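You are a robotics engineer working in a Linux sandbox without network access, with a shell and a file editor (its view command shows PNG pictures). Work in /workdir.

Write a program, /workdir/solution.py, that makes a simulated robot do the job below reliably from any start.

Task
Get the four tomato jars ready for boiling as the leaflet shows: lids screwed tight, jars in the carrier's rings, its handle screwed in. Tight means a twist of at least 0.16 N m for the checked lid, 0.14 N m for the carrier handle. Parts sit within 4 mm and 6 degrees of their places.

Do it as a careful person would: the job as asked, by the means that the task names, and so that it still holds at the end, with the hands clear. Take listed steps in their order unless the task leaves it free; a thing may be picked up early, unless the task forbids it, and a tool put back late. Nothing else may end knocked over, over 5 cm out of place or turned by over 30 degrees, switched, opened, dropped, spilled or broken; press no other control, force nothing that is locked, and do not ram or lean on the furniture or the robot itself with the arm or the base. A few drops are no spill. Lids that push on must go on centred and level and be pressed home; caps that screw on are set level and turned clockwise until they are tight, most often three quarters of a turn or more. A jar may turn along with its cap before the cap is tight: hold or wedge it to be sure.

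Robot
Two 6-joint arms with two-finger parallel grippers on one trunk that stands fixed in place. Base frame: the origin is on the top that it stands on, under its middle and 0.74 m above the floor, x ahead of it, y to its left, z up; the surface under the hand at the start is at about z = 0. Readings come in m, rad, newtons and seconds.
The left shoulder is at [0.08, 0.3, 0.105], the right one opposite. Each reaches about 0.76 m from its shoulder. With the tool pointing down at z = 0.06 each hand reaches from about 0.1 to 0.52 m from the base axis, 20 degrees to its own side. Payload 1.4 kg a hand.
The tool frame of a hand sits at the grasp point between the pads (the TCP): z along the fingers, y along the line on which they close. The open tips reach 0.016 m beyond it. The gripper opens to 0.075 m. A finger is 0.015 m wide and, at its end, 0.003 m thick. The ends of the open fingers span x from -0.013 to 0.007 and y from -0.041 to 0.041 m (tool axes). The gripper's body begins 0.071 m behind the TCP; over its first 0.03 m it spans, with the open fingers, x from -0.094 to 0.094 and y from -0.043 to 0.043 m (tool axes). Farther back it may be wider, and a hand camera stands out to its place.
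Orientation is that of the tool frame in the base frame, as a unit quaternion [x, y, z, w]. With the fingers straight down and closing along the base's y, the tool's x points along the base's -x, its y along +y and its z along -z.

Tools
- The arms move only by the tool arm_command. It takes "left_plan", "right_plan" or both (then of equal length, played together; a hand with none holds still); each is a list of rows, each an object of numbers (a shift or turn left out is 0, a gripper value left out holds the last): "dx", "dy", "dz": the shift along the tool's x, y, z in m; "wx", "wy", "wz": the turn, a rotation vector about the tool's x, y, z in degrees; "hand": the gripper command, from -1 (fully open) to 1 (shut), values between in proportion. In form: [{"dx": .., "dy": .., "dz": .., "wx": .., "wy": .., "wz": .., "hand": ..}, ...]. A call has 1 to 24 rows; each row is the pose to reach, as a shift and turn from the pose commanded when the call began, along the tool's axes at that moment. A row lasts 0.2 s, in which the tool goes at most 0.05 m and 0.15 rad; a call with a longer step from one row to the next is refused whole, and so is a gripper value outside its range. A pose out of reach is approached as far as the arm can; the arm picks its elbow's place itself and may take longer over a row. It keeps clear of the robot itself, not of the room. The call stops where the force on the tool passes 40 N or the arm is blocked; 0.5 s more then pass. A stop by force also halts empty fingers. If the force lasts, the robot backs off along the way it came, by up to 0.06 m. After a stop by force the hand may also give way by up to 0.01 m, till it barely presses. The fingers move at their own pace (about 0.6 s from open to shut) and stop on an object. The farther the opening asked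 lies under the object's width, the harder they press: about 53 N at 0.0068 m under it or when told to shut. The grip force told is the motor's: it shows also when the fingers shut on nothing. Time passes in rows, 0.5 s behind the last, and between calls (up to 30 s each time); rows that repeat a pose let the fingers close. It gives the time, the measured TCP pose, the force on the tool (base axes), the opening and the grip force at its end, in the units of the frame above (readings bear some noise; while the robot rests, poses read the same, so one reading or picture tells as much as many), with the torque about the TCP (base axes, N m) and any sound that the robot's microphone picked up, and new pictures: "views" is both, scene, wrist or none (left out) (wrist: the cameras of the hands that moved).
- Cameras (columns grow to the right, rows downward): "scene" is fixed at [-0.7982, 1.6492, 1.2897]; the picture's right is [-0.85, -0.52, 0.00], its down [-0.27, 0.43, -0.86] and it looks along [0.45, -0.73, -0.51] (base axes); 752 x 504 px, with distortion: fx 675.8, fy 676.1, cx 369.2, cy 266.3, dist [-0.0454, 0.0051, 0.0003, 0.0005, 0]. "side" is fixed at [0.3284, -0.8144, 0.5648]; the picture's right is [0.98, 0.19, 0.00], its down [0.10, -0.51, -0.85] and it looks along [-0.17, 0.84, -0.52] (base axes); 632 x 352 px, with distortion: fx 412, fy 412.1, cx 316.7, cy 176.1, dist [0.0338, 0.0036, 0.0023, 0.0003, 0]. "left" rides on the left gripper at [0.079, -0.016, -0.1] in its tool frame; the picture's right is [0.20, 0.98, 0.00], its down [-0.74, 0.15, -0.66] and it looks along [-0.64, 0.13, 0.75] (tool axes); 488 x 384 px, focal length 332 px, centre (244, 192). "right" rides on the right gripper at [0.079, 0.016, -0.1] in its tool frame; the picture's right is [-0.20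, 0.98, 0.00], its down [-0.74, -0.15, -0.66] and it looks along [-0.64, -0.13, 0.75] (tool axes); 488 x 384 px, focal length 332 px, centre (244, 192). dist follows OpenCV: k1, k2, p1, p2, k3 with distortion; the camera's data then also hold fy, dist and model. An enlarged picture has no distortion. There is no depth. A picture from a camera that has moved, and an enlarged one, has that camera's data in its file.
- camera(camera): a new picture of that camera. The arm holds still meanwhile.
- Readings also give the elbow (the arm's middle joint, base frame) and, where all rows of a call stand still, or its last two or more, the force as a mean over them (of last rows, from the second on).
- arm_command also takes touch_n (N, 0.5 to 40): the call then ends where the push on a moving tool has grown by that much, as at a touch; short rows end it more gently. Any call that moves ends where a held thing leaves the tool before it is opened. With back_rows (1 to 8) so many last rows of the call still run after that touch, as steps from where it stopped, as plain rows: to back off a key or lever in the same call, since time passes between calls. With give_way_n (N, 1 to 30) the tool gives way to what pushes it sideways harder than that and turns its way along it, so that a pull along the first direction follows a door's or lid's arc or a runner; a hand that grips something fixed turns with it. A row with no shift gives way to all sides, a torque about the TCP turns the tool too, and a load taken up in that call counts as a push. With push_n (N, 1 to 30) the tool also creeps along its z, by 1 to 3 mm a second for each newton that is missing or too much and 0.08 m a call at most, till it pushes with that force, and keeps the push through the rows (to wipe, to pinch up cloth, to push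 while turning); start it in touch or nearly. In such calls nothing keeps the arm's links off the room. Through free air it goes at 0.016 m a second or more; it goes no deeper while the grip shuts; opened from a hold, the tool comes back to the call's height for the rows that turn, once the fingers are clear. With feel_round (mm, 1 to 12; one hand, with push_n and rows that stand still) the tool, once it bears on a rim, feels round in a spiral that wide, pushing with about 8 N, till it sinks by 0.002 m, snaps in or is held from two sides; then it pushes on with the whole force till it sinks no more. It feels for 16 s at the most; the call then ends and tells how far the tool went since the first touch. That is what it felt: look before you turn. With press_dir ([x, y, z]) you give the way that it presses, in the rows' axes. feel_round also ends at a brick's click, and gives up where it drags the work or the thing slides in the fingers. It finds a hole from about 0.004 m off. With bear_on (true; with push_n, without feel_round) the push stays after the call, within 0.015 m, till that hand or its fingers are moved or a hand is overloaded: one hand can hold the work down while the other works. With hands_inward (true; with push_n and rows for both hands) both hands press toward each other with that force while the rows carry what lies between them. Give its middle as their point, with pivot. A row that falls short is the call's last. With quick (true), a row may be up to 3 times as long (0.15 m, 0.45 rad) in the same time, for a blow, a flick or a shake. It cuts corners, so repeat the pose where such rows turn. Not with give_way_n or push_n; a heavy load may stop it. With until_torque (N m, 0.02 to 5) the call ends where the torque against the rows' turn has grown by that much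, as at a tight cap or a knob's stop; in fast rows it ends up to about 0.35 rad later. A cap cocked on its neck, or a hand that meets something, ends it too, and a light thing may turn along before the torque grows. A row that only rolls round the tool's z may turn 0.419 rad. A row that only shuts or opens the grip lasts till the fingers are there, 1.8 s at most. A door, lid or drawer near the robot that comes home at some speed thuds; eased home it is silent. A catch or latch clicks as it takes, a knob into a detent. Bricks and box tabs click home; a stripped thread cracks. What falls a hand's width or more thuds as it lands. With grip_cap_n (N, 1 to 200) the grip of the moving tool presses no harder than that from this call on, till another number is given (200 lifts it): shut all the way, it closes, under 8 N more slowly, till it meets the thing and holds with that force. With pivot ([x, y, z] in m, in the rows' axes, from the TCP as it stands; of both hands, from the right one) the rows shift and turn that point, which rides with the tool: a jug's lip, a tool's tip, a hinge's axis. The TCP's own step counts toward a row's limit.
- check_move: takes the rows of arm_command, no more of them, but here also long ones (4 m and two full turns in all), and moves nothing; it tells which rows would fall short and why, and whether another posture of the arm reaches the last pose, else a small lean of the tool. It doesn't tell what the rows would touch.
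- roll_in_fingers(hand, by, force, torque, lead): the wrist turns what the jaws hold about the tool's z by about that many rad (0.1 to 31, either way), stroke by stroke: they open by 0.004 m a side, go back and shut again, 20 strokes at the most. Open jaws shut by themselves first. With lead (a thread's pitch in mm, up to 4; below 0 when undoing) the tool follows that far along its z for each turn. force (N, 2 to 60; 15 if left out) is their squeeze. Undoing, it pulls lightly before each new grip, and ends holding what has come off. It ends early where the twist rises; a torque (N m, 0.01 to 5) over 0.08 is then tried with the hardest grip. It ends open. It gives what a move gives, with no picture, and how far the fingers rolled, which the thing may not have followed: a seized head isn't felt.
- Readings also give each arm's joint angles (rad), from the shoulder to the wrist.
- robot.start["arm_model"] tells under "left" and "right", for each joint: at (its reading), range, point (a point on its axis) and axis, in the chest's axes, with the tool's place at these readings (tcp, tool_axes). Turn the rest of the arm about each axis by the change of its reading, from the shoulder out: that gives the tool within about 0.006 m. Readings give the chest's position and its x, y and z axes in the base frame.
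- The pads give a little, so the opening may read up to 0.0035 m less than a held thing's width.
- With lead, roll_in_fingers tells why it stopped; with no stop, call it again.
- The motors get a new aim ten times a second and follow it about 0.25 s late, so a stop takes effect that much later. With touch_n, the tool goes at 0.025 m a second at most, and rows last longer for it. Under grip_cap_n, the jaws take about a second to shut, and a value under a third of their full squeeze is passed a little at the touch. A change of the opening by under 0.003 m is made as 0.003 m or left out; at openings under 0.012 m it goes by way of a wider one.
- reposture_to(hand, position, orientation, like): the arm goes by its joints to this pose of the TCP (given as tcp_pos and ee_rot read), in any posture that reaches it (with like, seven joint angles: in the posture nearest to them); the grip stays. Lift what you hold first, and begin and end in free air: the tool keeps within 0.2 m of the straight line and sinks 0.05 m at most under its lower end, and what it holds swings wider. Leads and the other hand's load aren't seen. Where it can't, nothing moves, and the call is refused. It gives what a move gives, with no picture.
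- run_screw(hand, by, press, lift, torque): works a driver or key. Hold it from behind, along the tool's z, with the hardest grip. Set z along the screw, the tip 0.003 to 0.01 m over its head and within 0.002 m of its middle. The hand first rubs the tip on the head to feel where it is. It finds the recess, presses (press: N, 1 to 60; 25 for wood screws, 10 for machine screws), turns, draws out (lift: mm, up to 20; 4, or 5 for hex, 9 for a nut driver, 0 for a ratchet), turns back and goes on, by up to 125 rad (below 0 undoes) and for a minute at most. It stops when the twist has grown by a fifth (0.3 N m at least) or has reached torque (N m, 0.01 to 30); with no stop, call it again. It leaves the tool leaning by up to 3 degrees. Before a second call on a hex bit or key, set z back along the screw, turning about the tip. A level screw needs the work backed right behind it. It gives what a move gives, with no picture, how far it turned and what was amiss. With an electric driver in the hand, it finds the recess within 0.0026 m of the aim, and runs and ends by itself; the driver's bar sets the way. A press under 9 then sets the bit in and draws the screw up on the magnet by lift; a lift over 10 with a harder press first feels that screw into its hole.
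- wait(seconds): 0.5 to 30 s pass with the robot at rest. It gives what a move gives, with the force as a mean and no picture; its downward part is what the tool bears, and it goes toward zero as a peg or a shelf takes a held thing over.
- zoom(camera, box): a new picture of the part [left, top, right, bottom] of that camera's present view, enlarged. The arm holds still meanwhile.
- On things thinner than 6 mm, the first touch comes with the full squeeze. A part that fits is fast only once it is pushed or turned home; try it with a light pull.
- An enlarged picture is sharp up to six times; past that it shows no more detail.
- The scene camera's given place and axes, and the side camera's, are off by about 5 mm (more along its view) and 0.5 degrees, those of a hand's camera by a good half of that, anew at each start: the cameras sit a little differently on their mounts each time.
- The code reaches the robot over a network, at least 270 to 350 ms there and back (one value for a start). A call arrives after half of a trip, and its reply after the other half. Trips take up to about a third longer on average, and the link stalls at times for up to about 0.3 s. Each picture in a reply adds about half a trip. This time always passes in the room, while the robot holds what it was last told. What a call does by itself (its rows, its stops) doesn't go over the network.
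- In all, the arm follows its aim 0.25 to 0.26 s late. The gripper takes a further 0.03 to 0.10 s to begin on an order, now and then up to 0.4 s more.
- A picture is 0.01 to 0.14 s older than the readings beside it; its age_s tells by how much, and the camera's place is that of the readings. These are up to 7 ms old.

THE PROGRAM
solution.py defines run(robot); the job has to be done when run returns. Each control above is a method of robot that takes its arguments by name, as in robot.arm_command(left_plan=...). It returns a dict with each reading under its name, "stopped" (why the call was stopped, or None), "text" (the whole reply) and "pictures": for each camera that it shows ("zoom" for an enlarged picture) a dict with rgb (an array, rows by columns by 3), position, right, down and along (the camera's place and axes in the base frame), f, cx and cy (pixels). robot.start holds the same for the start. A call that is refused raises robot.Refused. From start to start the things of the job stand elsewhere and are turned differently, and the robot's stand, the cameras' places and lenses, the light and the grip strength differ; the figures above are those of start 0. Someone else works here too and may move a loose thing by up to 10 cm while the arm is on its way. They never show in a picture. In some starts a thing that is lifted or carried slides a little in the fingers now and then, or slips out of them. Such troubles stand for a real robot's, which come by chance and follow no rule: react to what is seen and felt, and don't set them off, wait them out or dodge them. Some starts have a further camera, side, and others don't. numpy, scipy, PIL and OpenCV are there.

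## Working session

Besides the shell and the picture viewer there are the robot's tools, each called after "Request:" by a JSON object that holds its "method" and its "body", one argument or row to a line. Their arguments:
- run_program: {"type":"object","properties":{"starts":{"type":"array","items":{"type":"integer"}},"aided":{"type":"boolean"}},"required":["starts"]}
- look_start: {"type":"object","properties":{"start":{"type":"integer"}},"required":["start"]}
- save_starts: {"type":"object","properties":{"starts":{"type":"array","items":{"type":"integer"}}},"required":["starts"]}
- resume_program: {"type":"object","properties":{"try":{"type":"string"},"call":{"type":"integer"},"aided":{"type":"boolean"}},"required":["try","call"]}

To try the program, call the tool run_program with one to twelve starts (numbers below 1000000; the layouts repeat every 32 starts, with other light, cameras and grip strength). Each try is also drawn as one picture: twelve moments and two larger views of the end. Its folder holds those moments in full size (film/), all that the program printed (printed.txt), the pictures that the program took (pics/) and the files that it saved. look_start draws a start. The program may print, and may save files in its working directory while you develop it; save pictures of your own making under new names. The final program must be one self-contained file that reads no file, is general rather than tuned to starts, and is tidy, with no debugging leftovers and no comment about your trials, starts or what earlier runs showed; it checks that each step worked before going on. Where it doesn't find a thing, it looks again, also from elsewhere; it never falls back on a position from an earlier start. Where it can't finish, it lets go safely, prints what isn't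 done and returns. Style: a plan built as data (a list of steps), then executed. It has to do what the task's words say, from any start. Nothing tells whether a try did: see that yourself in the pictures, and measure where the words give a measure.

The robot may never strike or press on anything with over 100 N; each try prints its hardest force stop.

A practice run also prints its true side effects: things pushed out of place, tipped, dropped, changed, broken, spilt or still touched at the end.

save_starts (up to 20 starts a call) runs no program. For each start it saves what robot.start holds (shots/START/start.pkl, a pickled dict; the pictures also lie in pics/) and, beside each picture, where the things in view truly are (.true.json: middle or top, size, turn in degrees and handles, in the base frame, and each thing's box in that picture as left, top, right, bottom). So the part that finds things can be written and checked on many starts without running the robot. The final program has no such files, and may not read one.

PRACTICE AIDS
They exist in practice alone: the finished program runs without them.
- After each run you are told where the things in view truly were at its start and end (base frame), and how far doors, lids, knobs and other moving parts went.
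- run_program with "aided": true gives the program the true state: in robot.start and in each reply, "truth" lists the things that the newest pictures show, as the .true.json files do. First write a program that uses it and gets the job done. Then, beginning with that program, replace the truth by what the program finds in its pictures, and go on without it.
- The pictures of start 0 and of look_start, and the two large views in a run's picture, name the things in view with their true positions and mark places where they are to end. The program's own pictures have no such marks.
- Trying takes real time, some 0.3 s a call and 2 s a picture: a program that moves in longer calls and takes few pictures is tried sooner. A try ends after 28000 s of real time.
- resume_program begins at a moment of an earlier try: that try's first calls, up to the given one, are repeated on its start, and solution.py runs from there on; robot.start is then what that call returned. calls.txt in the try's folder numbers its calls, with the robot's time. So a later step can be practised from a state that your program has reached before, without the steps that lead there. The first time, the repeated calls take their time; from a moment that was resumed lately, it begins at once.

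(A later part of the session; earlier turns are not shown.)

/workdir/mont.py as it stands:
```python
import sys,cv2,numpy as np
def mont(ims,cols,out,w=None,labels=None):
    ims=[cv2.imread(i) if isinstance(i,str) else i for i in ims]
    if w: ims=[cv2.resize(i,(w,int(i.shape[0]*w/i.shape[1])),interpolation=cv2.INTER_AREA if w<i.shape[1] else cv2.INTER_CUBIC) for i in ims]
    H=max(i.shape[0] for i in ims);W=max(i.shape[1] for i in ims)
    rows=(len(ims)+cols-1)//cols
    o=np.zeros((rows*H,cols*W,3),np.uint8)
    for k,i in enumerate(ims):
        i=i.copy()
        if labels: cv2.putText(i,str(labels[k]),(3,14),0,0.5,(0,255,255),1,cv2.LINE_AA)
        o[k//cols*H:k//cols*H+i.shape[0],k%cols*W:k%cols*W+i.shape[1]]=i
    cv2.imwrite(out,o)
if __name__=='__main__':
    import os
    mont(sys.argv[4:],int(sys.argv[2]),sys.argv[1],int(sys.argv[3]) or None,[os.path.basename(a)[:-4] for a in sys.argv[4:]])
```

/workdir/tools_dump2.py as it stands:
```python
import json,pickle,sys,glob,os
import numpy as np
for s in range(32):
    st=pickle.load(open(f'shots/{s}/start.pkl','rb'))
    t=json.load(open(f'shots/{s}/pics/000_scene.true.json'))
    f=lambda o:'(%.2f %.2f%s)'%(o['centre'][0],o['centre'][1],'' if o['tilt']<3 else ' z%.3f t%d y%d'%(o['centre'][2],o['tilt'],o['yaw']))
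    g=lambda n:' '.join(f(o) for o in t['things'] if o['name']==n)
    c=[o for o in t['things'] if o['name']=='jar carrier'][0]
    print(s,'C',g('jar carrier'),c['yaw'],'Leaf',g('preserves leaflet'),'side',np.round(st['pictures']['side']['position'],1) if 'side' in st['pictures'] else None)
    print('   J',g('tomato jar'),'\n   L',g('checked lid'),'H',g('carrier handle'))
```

```bash
cd /workdir; cat src/h_plan.py src/i_skill.py
```

```text
from g_cell import *  # DEV
# ---------------------------------------------------------------------------
# Grips, and choosing which arm takes a part how, and where to
# ---------------------------------------------------------------------------


class Grip:
    """The tool's pose on a part, up to a turn about the part's axis, with its cost at any place and at a seat."""

    def __init__(self, lean, height, depth, width, back, cost=0.0, seat_cost=np.inf, play=0.016):
        self.T = pose(height * Z) @ turn(1, np.pi - rad(lean)) @ pose([0.003, 0, -depth])
        self.height, self.width, self.back, self.cost, self.seat_cost = height, width, back, cost, seat_cost
        self.opening = width + play

    def carrying(self, kind):
        return np.column_stack([apply(inv(self.T), kind.spheres[:, :3]), kind.spheres[:, 3]])

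    def as_it_lies(self, T):
        """This grip on a part seen at T in the tool's frame; the pads centre it between them."""
        axis = T[:3, 2] * [1, 0, 1]
        middle = apply(T, self.height * Z) * [1, 0, 1] - self.height * unit(axis)
        grip = copy.copy(self)
        grip.T = inv(pose(middle, rot(1, np.arctan2(axis[0], axis[2]))))
        return grip


class Held:
    def __init__(self, thing, grip):
        self.thing, self.grip = thing, grip


GRIPS = {
    JAR: [Grip(lean, 0.014, 0, 2 * JAR_R, 0.06, abs(lean) / 200, (lean / 32) ** 2) for lean in (0, 10, -10, 20, -20, 30, 38, 45)]
    + [Grip(lean, 0.008, 0, 2 * JAR_R, 0.055, 0.25) for lean in (-35, 50, 55, 60, -48, -55)]
    + [Grip(sign * lean, 0, 0, 2 * JAR_R, 0.055, 0.1) for lean in (70, 90, 110, 125, 135) for sign in (1, -1)],
    LID: [Grip(lean, 0.008 * abs(np.sin(rad(lean))), 0.0125, 2 * LID_R, 0.035, (lean / 45) ** 2, (lean / 26) ** 2)
          for lean in (0, 10, -10, 20, -20, 30, -30, 40, -38)],
    HANDLE: [Grip(lean, 0.057, 0.005, 2 * KNOB_R, 0.04, 0.1, 0.0) for lean in (48, 56, 64, 72, 80, 90, -48, -56)]
    + [Grip(sign * lean, 0.012, 0.009, 2 * ROD_R, 0.04, 0.1) for lean in (55, 72, 90, 108, 125) for sign in (1, -1)],
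}
CRAMPED_GRIPS = {
    JAR: [Grip(lean, 0.018, 0, 2 * JAR_R, 0.06, 0.8, (lean / 32) ** 2, 0.009) for lean in range(-30, 50, 10)]
    + [Grip(sign * lean, height, depth, 2 * JAR_R, 0.05, 0.6 + 20 * abs(height), play=0.01) for sign in (1, -1)
       for lean in (50, 60, 75, 90, 105, 120, 130) for height in (-0.02, -0.01, 0, 0.01, 0.017) for depth in (0, 0.008)],
    LID: [Grip(lean, 0.008 * abs(np.sin(rad(lean))), 0.0135, 2 * LID_R, 0.03, 0.8 + (lean / 45) ** 2, (lean / 26) ** 2, 0.008)
          for lean in range(-40, 45, 5)],
    HANDLE: [Grip(sign * lean, height, 0.01, 2 * ROD_R, 0.04, 0.6, play=0.012)
             for sign in (1, -1) for lean in (50, 70, 90, 110, 130) for height in (-0.025, -0.005, 0.025)],
}
AROUND = turn(2, rad(np.arange(0, 360, 7.5)))
LIFT = 0.04
RELAY_COST = 2.0


def lifted(T, by):
    """Poses higher by this much; close to an arm's foot, whose shoulder overhangs, also farther from it."""
    away = (T[..., :3, 3] - np.where(T[..., 1:2, 3] > 0, foot("left"), foot("right"))) * [1, 1, 0]
    return pose(by * Z + np.minimum(by, LIFT) * ramp(norm(away), 0.15, 0.12)[..., None] * unit(away)) @ T


def holds(cell, arm, thing, places, grip, rise=LIFT):
    """For each place of a part, the best tool pose of a grip and its cost.

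    The open hand has to get there along its fingers, and the part has to be able to rise from there."""
    T = (places[:, None] @ AROUND @ grip.T).reshape(-1, 4, 4)
    cost = np.where((T[:, 2, 2] < 0.1) & (np.abs(T[:, 2, 1]) < 0.45), grip.cost + 2 * np.abs(T[:, 2, 1]) ** 2, np.inf)
    shapes = cell.shapes(arm, [thing], parked=True)
    empty, loaded = Space(arm, shapes, grip.opening), Space(arm, shapes, grip.width, grip.carrying(thing.kind))
    stages = [(T, empty), (backed(T, grip.back), empty), (lifted(T, rise), loaded)]
    for poses, _ in stages:
        live = np.isfinite(cost)
        slack = arm.reach(poses[live])[1]
        cost[live] += np.where(slack > 0.035, 0.15 * ramp(slack, 0.25, 0.03), np.inf)
    for poses, space in stages:
        live = np.isfinite(cost)
        if live.any():
            clear = space.clearance(inverse(arm.hand, poses[live])[0])
            cost[live] += np.where(clear > 0.004, 0.5 * ramp(clear, 0.014, 0.004), np.inf)
    for miss in cell.misses:
        cost += 3 * ramp(norm(T[:, :3, 3] - miss[:3, 3]), 0.03, 0.01) * ramp(norm((T - miss)[:, :3, :2]).sum(1), 0.8, 0.3)
    cost = cost.reshape(len(places), -1)
    best = cost.argmin(1) + len(AROUND) * np.arange(len(places))
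    return T[best], cost.min(1)


def free_places(cell, thing, upright, most):
    """Poses at which a part could rest on the table or a board, well clear of all else."""
    kind = thing.kind
    sides = [T[1, 3] for T in cell.boards] + [cell.carrier[1, 3]]
    x, y, heading = grid(np.arange(0.12, 0.45, 0.025), np.arange(min(sides) - 0.08, max(sides) + 0.08, 0.025),
                         [0] if upright else rad(np.arange(0, 360, 20)))
    height = kind.half if upright else (kind.body[0][0] + kind.body[-1][0]) / 2
    slope = 0 if upright else np.pi / 2 - (kind.body[0][0] - kind.body[-1][0]) / (1.6 * kind.half)
    T = pose(np.column_stack([x, y, np.full(len(x), height)])) @ turn(2, heading) @ turn(1, slope)
    centres, radii = apply(T, kind.spheres[:, :3]), kind.spheres[:, 3]
    shapes = cell.obstacles([thing]) + [cylinder(pose(foot(hand)), 0.09, -0.2, 0) for hand in SIDE]
    shapes.append(cylinder(cell.carrier, PLATE_R + 0.01, 0, 0.2))
    good = np.minimum.reduce([(shape(centres) - radii).min(1) for shape in shapes]) > 0.015
    for board in cell.boards:
        outside = box(board, [*-BOARD_HALF, -1], [*BOARD_HALF, 1])(centres)
        on = (outside + radii).max(1) < -0.003
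        good &= on | ((outside - radii).min(1) > 0.01)
        T[on, 2, 3] += BOARD_H
    return cell.rng.permutation(T[good])[:most]


def first_move(cell, thing, goals, rise=LIFT, seat=True):
    """The cheapest way to bring a part to one of the goals, putting it down twice at most on the way.

    Returns its cost, and the arm, grip and place of its first move; the place is None for a goal."""
    def costs(ways, places, rise=LIFT):
        return np.array([holds(cell, arm, thing, places, grip, rise)[1] for arm, grip in ways]).T
    ways = list(itertools.product(cell.arms, GRIPS[thing.kind]))
    start = costs(ways, thing.T[None])[0]
    if start.min() > 0.7:
        more = list(itertools.product(cell.arms, CRAMPED_GRIPS[thing.kind]))
        cramped = costs(more, thing.T[None])[0]
        keep = [k for k in np.argsort(cramped)[:10] if np.isfinite(cramped[k])]
        ways, start = ways + [more[k] for k in keep], np.r_[start, cramped[keep]]
    end = costs(ways, goals, rise).min(0) + [grip.seat_cost if seat else 0 for _, grip in ways]
    direct = start + end + 2 * RELAY_COST * (seat and thing.kind is JAR and not thing.upright)
    best = direct.min(), *ways[direct.argmin()], None
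    places, table = np.zeros((0, 4, 4)), np.zeros((0, len(ways)))
    useful = [k for k in range(len(ways)) if np.isfinite(min(start[k], end[k]))]
    for upright, most, enough in ((True, 60, 1.4 * RELAY_COST), (False, 150, 2.4 * RELAY_COST)):
        if best[0] < enough or thing.kind is (HANDLE if upright else LID) or np.isinf(max(start.min(), end.min())):
            continue
        more = free_places(cell, thing, upright, most)
        if not len(more):
            continue
        part = np.full((len(more), len(ways)), np.inf)
        tried = range(len(ways)) if thing.kind is JAR and not thing.upright else useful
        part[:, tried] = costs([ways[k] for k in tried], more)
        places, table = np.r_[places, more], np.r_[table, part]
        onward = (table + end).min(1) + RELAY_COST
        onward = np.minimum(onward, (table + (table + onward[:, None]).min(0)).min(1) + RELAY_COST)
        total = start + table + onward[:, None]
        place, way = np.unravel_index(total.argmin(), total.shape)
        if total.min() < best[0]:
            best = total.min(), *ways[way], places[place]
    return best
from h_plan import *  # DEV
# ---------------------------------------------------------------------------
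# Picking up, setting down and screwing
# ---------------------------------------------------------------------------


def best_hold(cell, arm, thing, places, grip, rise=LIFT):
    """The best of these places for a grip, and the tool's pose there."""
    T, cost = holds(cell, arm, thing, places, grip, rise)
    if np.isinf(cost.min()):
        raise Trouble(f"the {arm.hand} arm has no room for the {thing.kind.name}")
    return places[cost.argmin()], T[cost.argmin()]


def same_hold(T, place, grip):
    """The tool's pose for a grip on a part at this place that is turned most like T."""
    options = place @ turn(2, rad(np.arange(0, 360, 0.25))) @ grip.T
    return options[norm((options - T)[:, :3, :3].reshape(-1, 9)).argmin()]


def room_above(cell, arm, T, rise):
    """A pose above T for the loaded hand: by rise at least, and above the jars if the arm can."""
    poses = lifted(T, np.arange(rise, max(rise, 0.17 - T[2, 3]) + 0.005, 0.01)[:, None])
    space = Space(arm, cell.shapes(arm), arm.width, arm.held.grip.carrying(arm.held.thing.kind))
    return poses[max(np.cumprod(space.rate(poses, 0.06)[1] > 0.004).sum() - 1, 0)]


def close_fingers(arm, grip, name):
    arm.set_grip(0)
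    trace("closed", arm)  # DEV
    if not -0.005 < arm.width - grip.width < 0.002:
        arm.set_grip(grip.opening)
        raise Trouble(f"the fingers did not close on the {name} as they should")


def pick_up(cell, arm, thing, grip):
    name = thing.kind.name
    T = best_hold(cell, arm, thing, thing.T[None], grip)[1]
    cell.park(cell.other(arm))
    cell.go(arm, inverse(arm.hand, backed(T, grip.back))[0], grip.opening)
    view = cell.view(arm, thing.at, thing.kind.half + 0.03)
    if thing.in_sight(view) > 0.5:
        if view not in refit(thing, thing.views + [view], within=0.006, trust_last=True)[0]:
            raise Trouble(f"the {name} is no longer where it was")
        T = same_hold(T, thing.T, grip)
        trace("last look", thing)  # DEV
    arm.settle(backed(T, grip.back), 0.002)
    met = arm.feel_toward(T, 9)
    if not met or norm((arm.T - T)[:3, 3]) < 0.004:
        arm.settle(T)
    trace("at grip", arm, T)  # DEV
    cell.misses.append(T)
    if norm((arm.T - T)[:3, 3]) > 0.004:
        raise Trouble(f"the fingers met something on their way to the {name}")
    close_fingers(arm, grip, name)
    cell.misses.pop()
    arm.held = Held(thing, grip.as_it_lies(inv(arm.T) @ thing.T))
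    if arm.glide(room_above(cell, arm, arm.T, LIFT), 0.015):
        raise Trouble(f"the {name} did not come up")


def look_in_hand(cell, arm, base=None):
    """Measure anew how the held part sits in the fingers, and where the part below it is, as far as they show."""
    thing, grip = arm.held.thing, arm.held.grip
    view = cell.view(arm)
    thing.T = view.tool @ inv(grip.T)
    if thing.kind is not HANDLE and thing.in_sight(view) > 0.4:
        tilt = 0.12 if thing.kind is LID else 0.01
        if not refit(thing, [view], [0.004, 0.004, tilt, tilt], 0.01, True)[0]:
            raise Trouble(f"the {thing.kind.name} has shifted in the fingers")
        arm.held.grip = grip.as_it_lies(inv(view.tool) @ thing.T)
    trace("in hand", thing, untwist(grip.T @ inv(arm.held.grip.T)) * [1e3, 1e3, 1e3, 57, 57, 57])  # DEV
    if base is not None:
        view.hide(np.column_stack([apply(thing.T, np.r_[thing.kind.spheres[:, :3], [0 * Z]]), np.r_[thing.kind.spheres[:, 3], 0.012]]))
        if base.in_sight(view) > 0.35:
            if not refit(base, [view], [0.003, 0.0005, 0.002, 0.002], 0.006, True)[0]:
                raise Trouble(f"the {base.kind.name} is no longer where it was")
            trace("base", base)  # DEV


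def bring_over(cell, arm, places, rise, hover, base=None):
    """Bring the held part to hover over the best of these places, which go with the base; returns the tool's goal."""
    thing = arm.held.thing
    for _ in range(3):
        grip, was = arm.held.grip, base and base.at
        place, T = best_hold(cell, arm, thing, places, grip, rise)
        cell.go(arm, inverse(arm.hand, room_above(cell, arm, T, rise))[0])
        look_in_hand(cell, arm, base)
        if base is not None:
            places = place = pose((base.at - was) * [1, 1, 0]) @ place[None]
        if angle(grip.T[2, :3], arm.held.grip.T[2, :3]) < 0.06:
            break
    T = same_hold(T, place.reshape(4, 4), arm.held.grip)
    arm.settle(raised(T, arm.T[2, 3] - T[2, 3]), 0.002, 2)
    if arm.glide(raised(T, hover), 0.012, **({"touch_n": 10} if rise > LIFT else {})):
        raise Trouble(f"the {thing.kind.name} met something on its way down")
    arm.settle(raised(T, hover), 0.0006, 4)
    trace("hover", arm, raised(T, hover))  # DEV
    return T


def pressing(arm, force):
    return {"push_n": force, "press_dir": [float(v) for v in -arm.T[2, :3]]}


def let_go(arm):
    thing, grip = arm.held.thing, arm.held.grip
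    thing.T, thing.views, arm.held = arm.T @ inv(grip.T), [], None
    arm.set_grip(grip.opening)
    arm.aim = arm.read
    arm.glide(backed(thing.T @ grip.T, grip.back), 0.015)
    return thing


def put_down(cell, arm, places):
    """Put the held part on the best of these free places."""
    T = bring_over(cell, arm, places, LIFT, 0.012)
    met = arm.feel_toward(raised(T, -0.018))
    trace("down", arm, T, met)  # DEV
    if not met or arm.T[2, 3] - T[2, 3] > 0.012:
        cell.misses.append(T)
        raise Trouble(f"the {arm.held.thing.kind.name} did not come to rest where it should")
    let_go(arm)


def put_home(cell, arm, place, rise, rim, base=None):
    """Lower the held part into its seat; rim is how much higher it stands when it has missed."""
    T = bring_over(cell, arm, place[None], rise, rim + 0.007, base)
    arm.feel_toward(raised(T, -0.012))
    trace("down", arm, T)  # DEV
    if arm.T[2, 3] - T[2, 3] > 0.4 * rim:
        arm.send(np.array([arm.aim] * 3), feel_round=6, **pressing(arm, 8))
        trace("felt", arm, T, arm.reply["text"])  # DEV
    if arm.T[2, 3] - T[2, 3] > 0.4 * rim:
        raise Trouble(f"the {arm.held.thing.kind.name} did not go into its place")
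    return T


def fetch(cell, thing, goals, rise=LIFT, seat=True):
    """Take a part in such a grip that it can be brought to a goal, after putting it down as often as that needs."""
    for _ in range(5):
        arm = first_move(cell, thing, goals, rise, seat)[1] if thing.views else cell.nearer_arm(thing.at)
        if not cell.inspect(arm, thing):
            raise Trouble(f"the {thing.kind.name} is no longer where it was")
        cost, arm, grip, place = first_move(cell, thing, goals, rise, seat)
        trace("plan", thing, round(cost, 2), arm.hand, GRIPS[thing.kind].index(grip), None if place is None else (place[:3, 3], place[:3, 2]))  # DEV
        if np.isinf(cost):
            break
        pick_up(cell, arm, thing, grip)
        if place is None:
            return arm
        put_down(cell, arm, place[None])
    raise Trouble(f"found no way to bring the {thing.kind.name} to its place")


def about(point, angles):
    """Turns about the upright axis through a point."""
    return pose(point) @ turn(2, angles) @ pose(-point)


def best_stroke(cell, thing, grips):
    """The arm, grip, first tool pose and length (rad) of the handiest clockwise stroke on an upright part."""
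    best = np.inf, None
    for arm, grip in itertools.product(cell.arms, grips):
        T = pose(thing.at) @ turn(2, -np.arange(64) * np.pi / 32) @ grip.T
        space = Space(arm, cell.shapes(arm, [other for other in cell.things if other.seat == thing.seat], True), grip.opening)
        clear = np.minimum(space.rate(raised(T, -0.005), 0.04)[1], space.rate(backed(T, grip.back), 0.02)[1])
        ahead = clear[(np.arange(64)[:, None] + np.arange(23)) % 64]
        steps = np.cumprod(ahead > 0.004, 1).sum(1) - 1
        cost = np.where(steps > 3, 46 / np.maximum(steps, 1), np.inf) + grip.cost + ramp(ahead, 0.012, 0.004).mean(1)
        if cost.min() < best[0]:
            best = cost.min(), (arm, grip, T[cost.argmin()], steps[cost.argmin()] * np.pi / 32)
    if best[1] is None:
        raise Trouble(f"no arm has room to turn the {thing.kind.name}")
    return best[1]


def stroke(arm, grip, length, push, torque):
    """Press the gripped part down and turn it clockwise; returns how far, and whether the torque ended it."""
    arm.send(np.array([arm.aim] * (3 + push // 7)), **pressing(arm, push))
    start = arm.T
    angles = np.linspace(0, -length, int(np.ceil(abs(length) / 0.1)) + 1)[1:]
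    stopped = arm.play(about((start @ inv(grip.T))[:3, 3], angles) @ start, until_torque=torque, **pressing(arm, push))
    turned = start[:3, :3] @ arm.T[:3, :3].T
    trace("stroke", arm, round(float(np.degrees(np.arctan2(turned[1, 0], turned[0, 0])))), stopped and stopped[:60])  # DEV
    return np.arctan2(turned[1, 0], turned[0, 0]), bool(stopped) and "torque" in stopped


def tighten(cell, thing, grips, push, torque):
    """Screw a part down stroke by stroke, until two strokes running end on the torque."""
    arm, grip, first, length = best_stroke(cell, thing, grips)
    trace("strokes", arm.hand, grips.index(grip), round(float(np.degrees(length))))  # DEV
    cell.park(cell.other(arm))
    cell.go(arm, inverse(arm.hand, backed(first, grip.back))[0], grip.opening)
    arm.settle(backed(first, grip.back), 0.002)
    if arm.feel_toward(first, 9) and norm((arm.T - first)[:3, 3]) > 0.005:
        raise Trouble(f"the fingers met something on their way to the {thing.kind.name}")
    resisted, total = False, 0.0
    while not thing.tight and total < 8 * np.pi:
        arm.settle(first, 0.001)
        close_fingers(arm, grip, thing.kind.name)
        turned, stopped = stroke(arm, grip, length, push if thing.turned > 1.0 else min(push, 12), torque)
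        thing.tight = resisted and stopped and turned < 0.3
        thing.turned, total, resisted = thing.turned + turned, total + max(turned, 0.3), stopped
        arm.send(raised(arm.aim, 0.0002 * push)[None], grip=1 - 2 * (grip.width + 0.011) / OPENING)
        arm.aim = arm.read
        arm.play(about(thing.at, np.linspace(-turned, -turned * thing.tight, int(turned * (not thing.tight) / 0.135) + 2)) @ first)
    arm.glide(backed(arm.T, grip.back), 0.015)
    if not thing.tight:
        raise Trouble(f"the {thing.kind.name} turns on and on")
```

```bash
cd /workdir; cat src/j_main.py; cat dev/dv.py dev/rec.py; python3 tools_dump2.py | head -80
```

```text
from i_skill import *  # DEV
# ---------------------------------------------------------------------------
# The steps of the job
# ---------------------------------------------------------------------------

JAR_Z = PLATE_H + JAR_H / 2
LID_SET_Z, LID_TIGHT_Z = 0.091, 0.087
HANDLE_SET_Z = PLATE_H + HANDLE_L / 2 + 0.004
STUD = "stud"
TRIES = 2
LID_TURN_GRIPS = [Grip(lean, 0.002, 0.0105, 2 * LID_R, 0.025, (lean / 22) ** 2) for lean in (0, 8, -8, 15, 22, 30, 38)]
KNOB_TURN_GRIPS = [Grip(lean, 0.058, 0.004, 2 * KNOB_R, 0.03, (lean / 30) ** 2) for lean in (0, 10, 20, 30, 40, 50)]


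def ring_place(cell, seat, height):
    return pose(apply(cell.carrier, cell.rings[seat]) + height * Z)


def map_table(cell):
    """Find the carrier, calibrate both arms on it, and find all else."""
    for arm in cell.arms:
        if arm.T[2, 3] < 0.15:
            arm.follow([arm.q, arm.q - [0, 0.35, 0, 0, 0, 0]])
    views = cell.survey(0.0 if cell.carrier is None else 0.12)
    sightings = list(filter(None, (sight_carrier(view, [0.3, 0], 0.28) for view in views if view.q[0] > 0)))
    if not sightings:
        cell.shaken = True
        raise Trouble("did not find the carrier")
    guess = laid_flat(max(sightings, key=lambda sighting: sighting.holes.sum()).carrier())
    cell.carrier, cell.sightings = calibrate(cell.arms, sightings, guess)
    cell.calibrate_arms()
    for arm in cell.arms:
        arm.white = white_of([view for view in views if view.arm is arm])
    for view in views:
        view.refresh()
    cell.leaflet = find_leaflet(views)
    if cell.leaflet is None:
        raise Trouble("did not find the leaflet")
    cell.boards, cell.trivets = find_boards(views), find_trivet(views)
    find_parts(cell, views)
    jars = np.mean([jar.at for jar in cell.loose(JAR)] or [Y], 0)
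    cell.rings = RINGS[np.argsort(-norm(apply(cell.carrier, RINGS) - foot(cell.nearer_arm(jars).hand)))]


def find_parts(cell, views):
    """Find the loose parts in these pictures; while some are missing, in new ones from other places."""
    cell.mapped = False
    for shaken in (0.12, 0.2):
        if cell.take_stock(views):
            break
        views = cell.survey(shaken)
    else:
        cell.take_stock(views)
    cell.mapped = True


def choose(cell, kind, goal, rise=LIFT):
    """The loose part to take next: of those that are easy to bring, the one nearest to the carrier."""
    things = sorted(cell.loose(kind), key=lambda thing: norm(thing.at - cell.carrier[:3, 3]))
    if not things:
        raise Trouble(f"did not find a loose {kind.name}")
    costs = []
    for thing in things[:len(things) * (len(things) > 1)]:
        costs.append(first_move(cell, thing, goal[None], rise)[0])
        if costs[-1] < (2.5 if norm(thing.at - cell.carrier[:3, 3]) < 0.16 else 1) * RELAY_COST:
            return thing
    return things[np.argmin(costs or [0])]


def confirm(cell, arm, thing, place, seat, level_within, height_within):
    """Look whether a part that was let go sits upright in its place."""
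    thing.T, thing.seat = place, seat
    there = cell.inspect(arm, thing)
    off = thing.at - place[:3, 3]
    trace("confirm", thing, there, off * 1e3)  # DEV
    if not (there and norm(off[:2]) < level_within and abs(off[2]) < height_within and angle(thing.T[:3, 2], Z) < 0.1):
        thing.seat = None
        raise Trouble(f"the {thing.kind.name} does not sit in its place")
    thing.T = pose([*thing.at[:2], place[2, 3]])


def seat_jar(cell, seat):
    place = ring_place(cell, seat, JAR_Z)
    arm = fetch(cell, choose(cell, JAR, place), place[None], 0.04)
    put_home(cell, arm, place, LIFT, RING_TOP - PLATE_H)
    confirm(cell, arm, let_go(arm), place, seat, 0.004, 0.008)


def set_lid(cell, seat):
    jar = cell.seated(JAR, seat)
    arm = fetch(cell, choose(cell, LID, pose([*jar.at[:2], LID_SET_Z])), pose([*jar.at[:2], LID_SET_Z])[None])
    put_home(cell, arm, pose([*jar.at[:2], LID_SET_Z]), LIFT, 0.006, jar)
    confirm(cell, arm, let_go(arm), pose([*jar.at[:2], LID_SET_Z]), seat, 0.004, 0.004)


def tighten_lid(cell, seat):
    lid = cell.seated(LID, seat)
    lid.T = pose([*lid.at[:2], LID_TIGHT_Z])
    tighten(cell, lid, LID_TURN_GRIPS, 30, 0.22)


def set_handle(cell, seat):
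    place, rise = pose(cell.carrier[:3, 3] + HANDLE_SET_Z * Z), 0.095
    arm = fetch(cell, choose(cell, HANDLE, place, rise), place[None], rise)
    put_home(cell, arm, place, rise, 0.01)
    handle = let_go(arm)
    handle.T, handle.seat = place, seat


def tighten_handle(cell, seat):
    tighten(cell, cell.seated(HANDLE, seat), KNOB_TURN_GRIPS, 6, 0.22)


def clear_hands(cell):
    """Put down what is held, and draw both arms back."""
    for arm in cell.arms:
        if arm.held:
            thing = arm.held.thing
            arm.glide(room_above(cell, arm, arm.T, LIFT), 0.015)
            put_down(cell, arm, np.concatenate([free_places(cell, thing, upright, 150) for upright in (True, False)
                                                if thing.kind is not (HANDLE if upright else LID)]))
        elif arm.T[2, 3] < 0.16:
            arm.set_grip(OPENING)
            ways = np.array([backed(arm.T, 0.05), backed(arm.T, 0.025), raised(arm.T, 0.03), arm.T])
            arm.glide(ways[np.argmax(arm.reach(ways)[1] > 0.01)], 0.015)
    for arm in cell.arms:
        cell.park(arm)


def recover(cell):
    clear_hands(cell)
    if cell.rings is not None:
        cell.mapped = False
        find_parts(cell, cell.survey())


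class Step:
    def __init__(self, name, act, done, *args):
        self.name, self.act, self.done, self.args = name, act, done, args
        self.tries = 0


def make_plan():
    def placed(kind):
        return lambda cell, seat: cell.seated(kind, seat) is not None

    def tight(kind):
        return lambda cell, seat: placed(kind)(cell, seat) and cell.seated(kind, seat).tight
    plan = [Step("find the carrier and the parts", map_table, lambda cell: cell.rings is not None)]
    plan += [Step(f"stand jar {k + 1} in its ring", seat_jar, placed(JAR), k) for k in range(4)]
    for k in range(4):
        plan += [Step(f"set lid {k + 1} on its jar", set_lid, placed(LID), k),
                 Step(f"screw lid {k + 1} tight", tighten_lid, tight(LID), k)]
    return plan + [Step("set the handle on its stud", set_handle, placed(HANDLE), STUD),
                   Step("screw the handle tight", tighten_handle, tight(HANDLE), STUD)]


def carry_out(cell, plan):
    """Do the first step that is not done, again and again; returns the steps that remain."""
    while True:
        remaining = [step for step in plan if not step.done(cell, *step.args)]
        if not remaining or remaining[0].tries == TRIES:
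            return remaining
        step = remaining[0]
        step.tries += 1
        trace("STEP", step.name)  # DEV
        try:
            step.act(cell, *step.args)
        except Trouble as trouble:
            print(f"Trying to {step.name}: {trouble}.")
            trace("TROUBLE", trouble)  # DEV
            try:
                recover(cell)
            except Trouble as trouble:
                print(f"While recovering: {trouble}.")
                trace("TROUBLE", trouble)  # DEV


def run(robot):
    cell = Cell(robot)
    remaining = carry_out(cell, make_plan())
    clear_hands(cell)
    print("Not done: " + "; ".join(step.name for step in remaining) if remaining else "All done.")
"""views of a dev run"""
import sys,pickle,glob,time;sys.path[:0]=['/workdir','/workdir/src','/workdir/dev']
from j_main import *
from mont import mont
np.set_printoptions(precision=2,suppress=True,linewidth=190)
class A: pass
def views(run):
    out=[]
    for i,d in enumerate(pickle.load(open(glob.glob(f'/workdir/runs/{run}/views.pkl')[0],'rb'))):
        v=View.__new__(View);v.__dict__.update(d);v.i=i;v.rgb=cv2.imdecode(d['jpg'],1);v.free=cv2.imdecode(d['free'],0);v.arm=A();v.arm.white=d['white'];v.arm.hand=d['hand'];out.append(v)
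    return out
def over(v,things=(),mask=True):
    im=np.ascontiguousarray(v.rgb[...,::-1]).copy()
    if mask: cv2.drawContours(im,cv2.findContours(v.free,cv2.RETR_LIST,cv2.CHAIN_APPROX_NONE)[0],-1,(255,200,0),1)
    for t in things:
        for p,_ in outline(t.model,apply(inv(t.T),v.T[:3,3])):
            for u in v.project(apply(t.T,p)): cv2.circle(im,(int(round(u[0])),int(round(u[1]))),1,(0,255,0),-1)
    return im
if __name__=='__main__':
    ims=[];lab=[]
    for a in sys.argv[2:]:
        r,ns=a.split(':');V=views(r.replace('_','_start'))
        for n in eval('np.r_[%s]'%ns.replace('-',':')): ims.append(over(V[n]));lab.append(f'{r} {n}')
    c=int(sys.argv[1]);mont(ims,c,'/workdir/v/a.png',min(488,1500//c),lab)
"""Development only: a robot wrapper that logs every call."""
import pickle,time,sys,builtins
class Rec:
    def __init__(s,robot):
        s._r=robot;s.start=robot.start;s.Refused=robot.Refused;s.log=[];s.tag='';s.truth=robot.start.get('truth');s.t=0
        s._add('start',{},robot.start,0)
    def _add(s,name,k,r,wall):
        e={a:b for a,b in r.items() if a!='pictures'}
        e['pictures']={c:{a:b for a,b in p.items() if a!='rgb'} for c,p in r.get('pictures',{}).items()}
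        e.update(name=name,args=k,wall=wall,tag=s.tag,n=len(s.log));s.log.append(e)
        if r.get('truth'): s.truth=r['truth']
        s.t=r.get('time_s',s.t)
    def __getattr__(s,name):
        def f(**k):
            t=time.time()
            try: r=getattr(s._r,name)(**k)
            except s.Refused as e:
                s._add(name,k,{'refused':str(e)},0);raise
            s._add(name,k,r,time.time()-t);return r
        return f
    def save(s): pickle.dump(s.log,open('log.pkl','wb'))
_f=None
def note(*a):
    global _f
    if _f is None: _f=open('notes.txt','w',buffering=1)
    print(*a,file=_f)
0 C (0.36 -0.01) 177.0 Leaf (0.59 0.03) side [ 0.3 -0.8  0.6]
   J (0.30 0.34) (0.24 0.20) (0.41 0.37) (0.45 0.12 z0.027 t90 y2) 
   L (0.25 -0.18) (0.15 -0.22) (0.38 -0.17) (0.30 -0.28) H (0.46 -0.26 z0.020 t83 y-143)
1 C (0.33 0.14) -95.0 Leaf (0.60 0.11) side [ 0.  -0.7  0.4]
   J (0.21 0.42) (0.24 0.30) (0.39 0.46) (0.43 0.33) 
   L (0.32 -0.02 z0.014 t18 y-75) (0.21 -0.23) (0.43 -0.03 z0.015 t20 y87) (0.32 -0.23) H (0.31 -0.10 z0.024 t88 y128)
2 C (0.34 0.03) -90.0 Leaf (0.59 0.05) side [-0.2 -1.1  0.5]
   J (0.15 0.29 z0.027 t90 y-89) (0.34 0.12 z0.040 t67 y3) (0.35 0.34) (0.43 0.20) 
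   L (0.26 -0.19) (0.15 -0.19) (0.39 -0.23) (0.39 -0.33 z0.014 t18 y87) H (0.41 -0.13 z0.019 t93 y88)
3 C (0.34 0.13) -90.0 Leaf (0.59 0.10) side [-0.8 -1.7  1. ]
   J (0.30 0.45) (0.23 0.36) (0.33 0.37) (0.41 0.37) 
   L (0.26 -0.02 z0.015 t20 y-96) (0.07 -0.12) (0.45 -0.21 z0.015 t20 y-2) (0.34 -0.17) H (0.40 -0.02 z0.020 t83 y178)
4 C (0.31 0.12) -104.0 Leaf (0.59 0.13) side [-0.9 -1.   0.8]
   J (0.31 0.54 z0.027 t90 y0) (0.22 0.34) (0.31 0.34) (0.42 0.33) 
   L (0.36 -0.07) (0.20 -0.22 z0.012 t13 y-94) (0.45 -0.07) (0.39 -0.22) H (0.46 -0.17 z0.024 t88 y96)
5 C (0.35 0.12) -69.0 Leaf (0.59 0.13) side [-0.6 -0.7  0.5]
   J (0.21 0.48) (0.24 0.30) (0.34 0.44) (0.34 0.36) 
   L (0.24 -0.07) (0.27 -0.22) (0.36 -0.09) (0.43 -0.23 z0.014 t19 y-59) H (0.45 -0.12 z0.020 t83 y-40)
6 C (0.29 0.02) 179.0 Leaf (0.59 0.04) side [-0.3 -1.1  0.4]
   J (0.42 0.34) (0.34 0.14 z0.029 t88 y-164) (0.15 0.29 z0.028 t90 y-94) (0.31 0.28) 
   L (0.21 -0.15) (0.22 -0.24) (0.44 -0.13) (0.45 -0.30 z0.015 t20 y-14) H (0.36 -0.25 z0.024 t88 y-40)
7 C (0.32 -0.14) 171.0 Leaf (0.55 -0.12) side [-0.4  0.7  0.4]
   J (0.22 0.20) (0.12 -0.09 z0.028 t90 y-76) (0.33 0.20) (0.24 0.08) 
   L (0.16 -0.28 z0.013 t15 y122) (0.03 -0.45) (0.40 -0.32) (0.29 -0.47) H (0.38 -0.40 z0.020 t83 y-47)
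8 C (0.33 0.13) -86.0 Leaf (0.59 0.13) side [-0.1  0.9  0.5]
   J (0.25 0.47) (0.21 0.36) (0.38 0.39) (0.35 0.29) 
   L (0.36 -0.22 z0.015 t20 y-111) (0.15 -0.10) (0.43 -0.02) (0.46 -0.19) H (0.33 -0.01 z0.024 t88 y79)
9 C (0.32 0.07) 178.0 Leaf (0.55 0.07) side [-0.2  0.9  0.6]
   J (0.26 0.30) (0.17 0.24) (0.35 0.48 z0.027 t90 y-175) (0.38 0.22) 
   L (0.17 -0.10) (0.07 -0.15) (0.27 -0.12) (0.25 -0.28) H (0.42 -0.26 z0.019 t93 y1)
10 C (0.37 0.01) 13.0 Leaf (0.60 0.03) side [-0.6 -0.8  0.6]
   J (0.31 0.33) (0.21 0.24) (0.41 0.42 z0.027 t90 y-179) (0.36 0.20) 
   L (0.20 -0.12 z0.012 t13 y-94) (0.22 -0.33 z0.013 t16 y59) (0.43 -0.17) (0.33 -0.23) H (0.44 -0.27 z0.020 t83 y-100)
11 C (0.36 0.10) -179.0 Leaf (0.60 0.02) side [-0.9  1.8  0.8]
   J (0.24 0.42) (0.29 0.27) (0.35 0.38) (0.38 0.28) 
   L (0.21 -0.13 z0.014 t17 y-69) (0.22 -0.24 z0.015 t20 y7) (0.36 -0.12) (0.44 -0.23) H (0.28 -0.09 z0.020 t83 y100)
12 C (0.35 0.14) 7.0 Leaf (0.59 0.13) side [-1.  -1.   0.7]
   J (0.30 0.55 z0.027 t90 y175) (0.26 0.31) (0.42 0.45) (0.41 0.30) 
   L (0.25 -0.07) (0.11 -0.13) (0.34 -0.06) (0.36 -0.23 z0.016 t22 y-79) H (0.45 -0.16 z0.020 t83 y-20)
13 C (0.35 0.09) 74.0 Leaf (0.60 0.06) side [-0.5 -1.4  0.4]
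   J (0.28 0.50 z0.027 t90 y-3) (0.30 0.27) (0.25 0.35) (0.41 0.26) 
   L (0.20 -0.15 z0.014 t17 y-91) (0.24 -0.25) (0.45 -0.08 z0.013 t16 y104) (0.37 -0.24) H (0.47 -0.23 z0.020 t83 y-36)
14 C (0.34 0.03) -90.0 Leaf (0.59 0.03) side [-0.5 -1.   0.5]
   J (0.26 0.37) (0.26 0.26) (0.39 0.23) (0.25 0.14 z0.028 t90 y152) 
   L (0.45 -0.33 z0.014 t20 y104) (0.26 -0.23) (0.42 -0.13) (0.35 -0.22) H (0.37 -0.33 z0.020 t83 y-76)
15 C (0.28 0.07) 99.0 Leaf (0.59 0.08) side [ 0.4 -0.8  0.5]
   J (0.22 0.40) (0.28 0.23) (0.22 0.31) (0.42 0.26) 
   L (0.31 -0.19) (0.23 -0.18) (0.42 -0.10) (0.44 -0.24) H (0.37 -0.23 z0.019 t93 y-146)
16 C (0.38 0.14) -4.0 Leaf (0.59 0.13) side [0.3 1.  0.5]
   J (0.21 0.40) (0.27 0.30) (0.34 0.54 z0.028 t90 y4) (0.35 0.32) 
   L (0.27 -0.01 z0.013 t17 y-161) (0.21 -0.16) (0.41 -0.02 z0.015 t20 y148) (0.35 -0.18) H (0.20 -0.03 z0.014 t88 y-122)
17 C (0.29 -0.09) 171.0 Leaf (0.60 -0.07) side [ 0.4 -1.3  0.4]
   J (0.23 0.23) (0.23 0.10) (0.38 0.21) (0.34 0.09) 
   L (0.24 -0.27) (0.21 -0.37) (0.42 -0.29) (0.45 -0.43) H (0.38 -0.40 z0.024 t88 y11)
18 C (0.28 0.14) -168.0 Leaf (0.59 0.13) side [0.1 1.  0.4]
   J (0.22 0.42) (0.25 0.31) (0.42 0.45) (0.42 0.32) 
   L (0.25 -0.09) (0.19 -0.18 z0.013 t15 y-25) (0.34 -0.09) (0.47 -0.14 z0.013 t17 y-96) H (0.44 -0.23 z0.019 t93 y-6)
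19 C (0.25 -0.09) -21.0 Leaf (0.58 -0.07) side [-0.3 -1.2  0.5]
   J (0.22 0.21) (0.34 0.13) (0.38 0.24) (0.44 0.08) 
   L (0.21 -0.28) (0.14 -0.41) (0.30 -0.42) (0.43 -0.40) H (0.31 -0.30 z0.024 t88 y-161)
20 C (0.24 -0.10) -84.0 Leaf (0.59 -0.10) side [ 1.3 -0.6  0.7]
   J (0.23 0.24) (0.15 0.03 z0.027 t90 y132) (0.34 0.34 z0.027 t90 y0) (0.34 0.20) 
   L (0.20 -0.27 z0.014 t18 y-20) (0.28 -0.42) (0.33 -0.29) (0.43 -0.41) H (0.42 -0.26 z0.019 t93 y159)
21 C (0.32 0.05) -93.0 Leaf (0.59 0.04) side [-0.4  0.6  0.5]
   J (0.21 0.28) (0.13 0.14 z0.028 t90 y-107) (0.43 0.31) (0.36 0.25) 
   L (0.34 -0.22) (0.21 -0.33 z0.013 t16 y110) (0.30 -0.14) (0.46 -0.28 z0.013 t17 y-152) H (0.38 -0.12 z0.019 t93 y145)
22 C (0.26 0.03) 15.0 Leaf (0.59 0.01) side [-0.4 -1.   0.6]
   J (0.30 0.33) (0.21 0.37) (0.42 0.32) (0.38 0.21) 
   L (0.40 -0.33) (0.22 -0.25) (0.20 -0.17) (0.41 -0.17) H (0.38 -0.26 z0.024 t88 y1)
23 C (0.33 -0.01) -97.0 Leaf (0.59 -0.01) side [-0.6 -0.9  0.5]
   J (0.31 0.28) (0.31 0.15) (0.43 0.31) (0.42 0.15) 
   L (0.45 -0.33) (0.28 -0.31) (0.24 -0.19) (0.35 -0.38 z0.014 t19 y89) H (0.45 -0.20 z0.019 t93 y75)
24 C (0.24 0.15) -86.0 Leaf  side [-0.4 -0.9  0.7]
   J (0.23 0.46) (0.23 0.38) (0.36 0.47) (0.41 0.32) 
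   L (0.29 -0.05) (0.15 -0.10) (0.39 -0.05) (0.34 -0.23) H (0.47 -0.21 z0.015 t89 y-31)
25 C (0.28 0.12) 55.0 Leaf (0.59 0.13) side [-0.6 -0.9  0.4]
   J (0.30 0.42) (0.26 0.32) (0.41 0.46) (0.40 0.33) 
   L (0.23 -0.06) (0.15 -0.18) (0.45 -0.09) (0.37 -0.09) H (0.45 -0.21 z0.019 t93 y-42)
26 C (0.26 0.07) -83.0 Leaf (0.55 0.08) side [-0.3  1.2  0.5]
   J (0.25 0.40) (0.25 0.29) (0.39 0.42) (0.36 0.28) 
```

```bash
cd /workdir/dev; python3 dv.py 3 014_8:63,64 014_14:50,51,52; cat ../runs/014_start8/notes.txt | cut -c1-220 | tail -40; echo; cat ../runs/014_start14/notes.txt | cut -c1-220 | tail -40
```

```text
 312.8 c157 v58 closed l[384.1 390.4  66.7] F[2.1 0.7 4.6] M-0.01 w54.6 g55
 318.0 c160 v59 in hand jar[289  93 139] t1 h14 err[ 1.  -0.1 -0.1] tt1 ty-2 [ 0.2  0.  -1.2  0.  -0.3  0. ]
 326.2 c166 v59 hover l[293.7  92.4  95.5] F[ 1.  -2.2 -0.5] M-0.01 w54.6 g55 off[-0.3  0.6  1.3] 0.3deg
 330.2 c168 v59 down l[293.5  93.3  65.4] F[ 1.6 -2.2  1.7] M0.04 w54.6 g55 off[-0.4  1.5  0.1] 0.5deg
 338.2 c174 v61 inspect jar[290  91  50] t0 h130 err[ 0.7 -1.1  0.1] tt0 ty-1 2 2 0.62
 338.2 c174 v61 confirm jar[290  91  50] t0 h130 err[ 0.7 -1.1  0.1] tt0 ty-1 True [-0.9  1.   0.1]
 338.2 c174 v61 STEP stand jar 4 in its ring
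 345.9 c178 v63 inspect jar[252 469  53] t0 h-155 err[-0.5 -0.3  2.2] tt0 ty-118 2 2 0.62
 345.9 c178 v63 plan jar[252 469  53] t0 h-155 err[-0.5 -0.3  2.2] tt0 ty-118 1.08 left 3 None
 350.3 c180 v64 last look jar[251 469  51] t1 h-145 err[-0.8  0.3  0.3] tt0 ty-118
 358.7 c185 v64 at grip l[249.  468.2  63.9] F[1.4 2.3 0.7] M-0.01 w71.7 g0 off[ 0.5  0.1 -0.3] 0.2deg
 360.5 c186 v64 closed l[249.  468.2  63.8] F[-0.1  0.2 -0.3] M0.03 w54.9 g55
 365.9 c189 v65 TROUBLE the jar has shifted in the fingers
 371.6 c192 v66 TROUBLE the jar has shifted in the fingers
 371.6 c192 v66 STEP stand jar 4 in its ring
 379.6 c196 v68 inspect jar[343 331 161] t1 h5 err[ 62.1   9.  123. ] tt90 ty-83 2 0 0.0
 379.6 c196 v68 TROUBLE the jar is no longer where it was
 387.5 c199 v69 TROUBLE the jar has shifted in the fingers
 387.5 c199 v69 MARK
Traceback (most recent call last):
  File "/workdir/dev/devrun.py", line 50, in run
    try: job(cell)
         ~~~^^^^^^
  File "/workdir/dev/devrun.py", line 56, in run
    remaining=carry_out(cell,make_plan());trace('MARK');clear_hands(cell)
                                                        ~~~~~~~~~~~^^^^^^
  File "/workdir/src/j_main.py", line 120, in clear_hands
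    put_down(cell, arm, np.concatenate([free_places(cell, thing, upright, 150) for upright in (True, False)
    ~~~~~~~~^^^^^^^^^^^^^^^^^^^^^^^^^^^^^^^^^^^^^^^^^^^^^^^^^^^^^^^^^^^^^^^^^^^^^^^^^^^^^^^^^^^^^^^^^^^^^^^
  File "/workdir/src/i_skill.py", line 117, in put_down
    T = bring_over(cell, arm, places, LIFT, 0.012)
  File "/workdir/src/i_skill.py", line 88, in bring_over
    look_in_hand(cell, arm, base)
    ~~~~~~~~~~~~^^^^^^^^^^^^^^^^^
  File "/workdir/src/i_skill.py", line 70, in look_in_hand
    raise Trouble(f"the {thing.kind.name} has shifted in the fingers")
c_arm.Trouble: the jar has shifted in the fingers


 335.0 c158 v61 inspect jar[259 255  53] t1 h133 err[-1.   0.1  1.9] tt0 ty37 2 2 0.76
 335.0 c158 v61 plan jar[259 255  53] t1 h133 err[-1.   0.1  1.9] tt0 ty37 0.15 left 0 None
 339.1 c160 v62 last look jar[259 254  53] t1 h136 err[-0.7 -0.9  1.5] tt0 ty37
 342.9 c161 v62 at grip l[256.4 255.3  67. ] F[1.4 1.1 1.7] M-0.01 w72.0 g0 off[0.2 0.3 0.5] 0.2deg
 344.7 c162 v62 closed l[255.9 255.3  66.4] F[-2.1  1.1 -0.9] M-0.01 w54.9 g56
 351.9 c165 v63 in hand jar[294 -16 117] t1 h42 err[-1.  -0.9  0.8] tt1 ty-105 [ 0.8  0.  -0.8  0.  -0.3  0. ]
 358.5 c170 v63 hover l[298.9 -13.   94. ] F[ 2.2 -4.6 -1.5] M-0.05 w54.9 g56 off[-0.2  1.2  0.3] 0.1deg
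 362.6 c172 v63 down l[297.9 -12.1  65.1] F[ 2.3 -4.3  5.9] M0.01 w54.9 g56 off[-1.1  2.1  0.4] 0.2deg
 370.1 c178 v65 inspect jar[294 -14  51] t0 h86 err[ 0.1 -1.5  1.2] tt0 ty-105 2 2 0.64
 370.1 c178 v65 confirm jar[294 -14  51] t0 h86 err[ 0.1 -1.5  1.2] tt0 ty-105 True [-1.2  1.3  1.2]
 370.1 c178 v65 STEP stand jar 3 in its ring
 382.1 c183 v67 inspect jar[124  96 164] t1 h154 err[ 65.6 -33.4 136.4] tt90 ty64 2 0 0.0
 382.1 c183 v67 TROUBLE the jar is no longer where it was
 392.9 c187 v68 TROUBLE the jar has shifted in the fingers
 392.9 c187 v68 STEP stand jar 3 in its ring
 408.9 c193 v70 inspect jar[ 149 -123  161] t1 h-57 err[-145.2 -110.5  111.4] tt0 ty-105 2 0 0.0
 408.9 c193 v70 TROUBLE the jar is no longer where it was
 410.9 c194 v70 TROUBLE found no free way for the right arm
 410.9 c194 v70 MARK
Traceback (most recent call last):
  File "/workdir/dev/devrun.py", line 50, in run
    try: job(cell)
         ~~~^^^^^^
  File "/workdir/dev/devrun.py", line 56, in run
    remaining=carry_out(cell,make_plan());trace('MARK');clear_hands(cell)
                                                        ~~~~~~~~~~~^^^^^^
  File "/workdir/src/j_main.py", line 120, in clear_hands
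    put_down(cell, arm, np.concatenate([free_places(cell, thing, upright, 150) for upright in (True, False)
    ~~~~~~~~^^^^^^^^^^^^^^^^^^^^^^^^^^^^^^^^^^^^^^^^^^^^^^^^^^^^^^^^^^^^^^^^^^^^^^^^^^^^^^^^^^^^^^^^^^^^^^^
  File "/workdir/src/i_skill.py", line 117, in put_down
    T = bring_over(cell, arm, places, LIFT, 0.012)
  File "/workdir/src/i_skill.py", line 87, in bring_over
    cell.go(arm, inverse(arm.hand, room_above(cell, arm, T, rise))[0])
    ~~~~~~~^^^^^^^^^^^^^^^^^^^^^^^^^^^^^^^^^^^^^^^^^^^^^^^^^^^^^^^^^^^
  File "/workdir/src/g_cell.py", line 75, in go
    raise Trouble(f"found no free way for the {arm.hand} arm")
c_arm.Trouble: found no free way for the right arm
```

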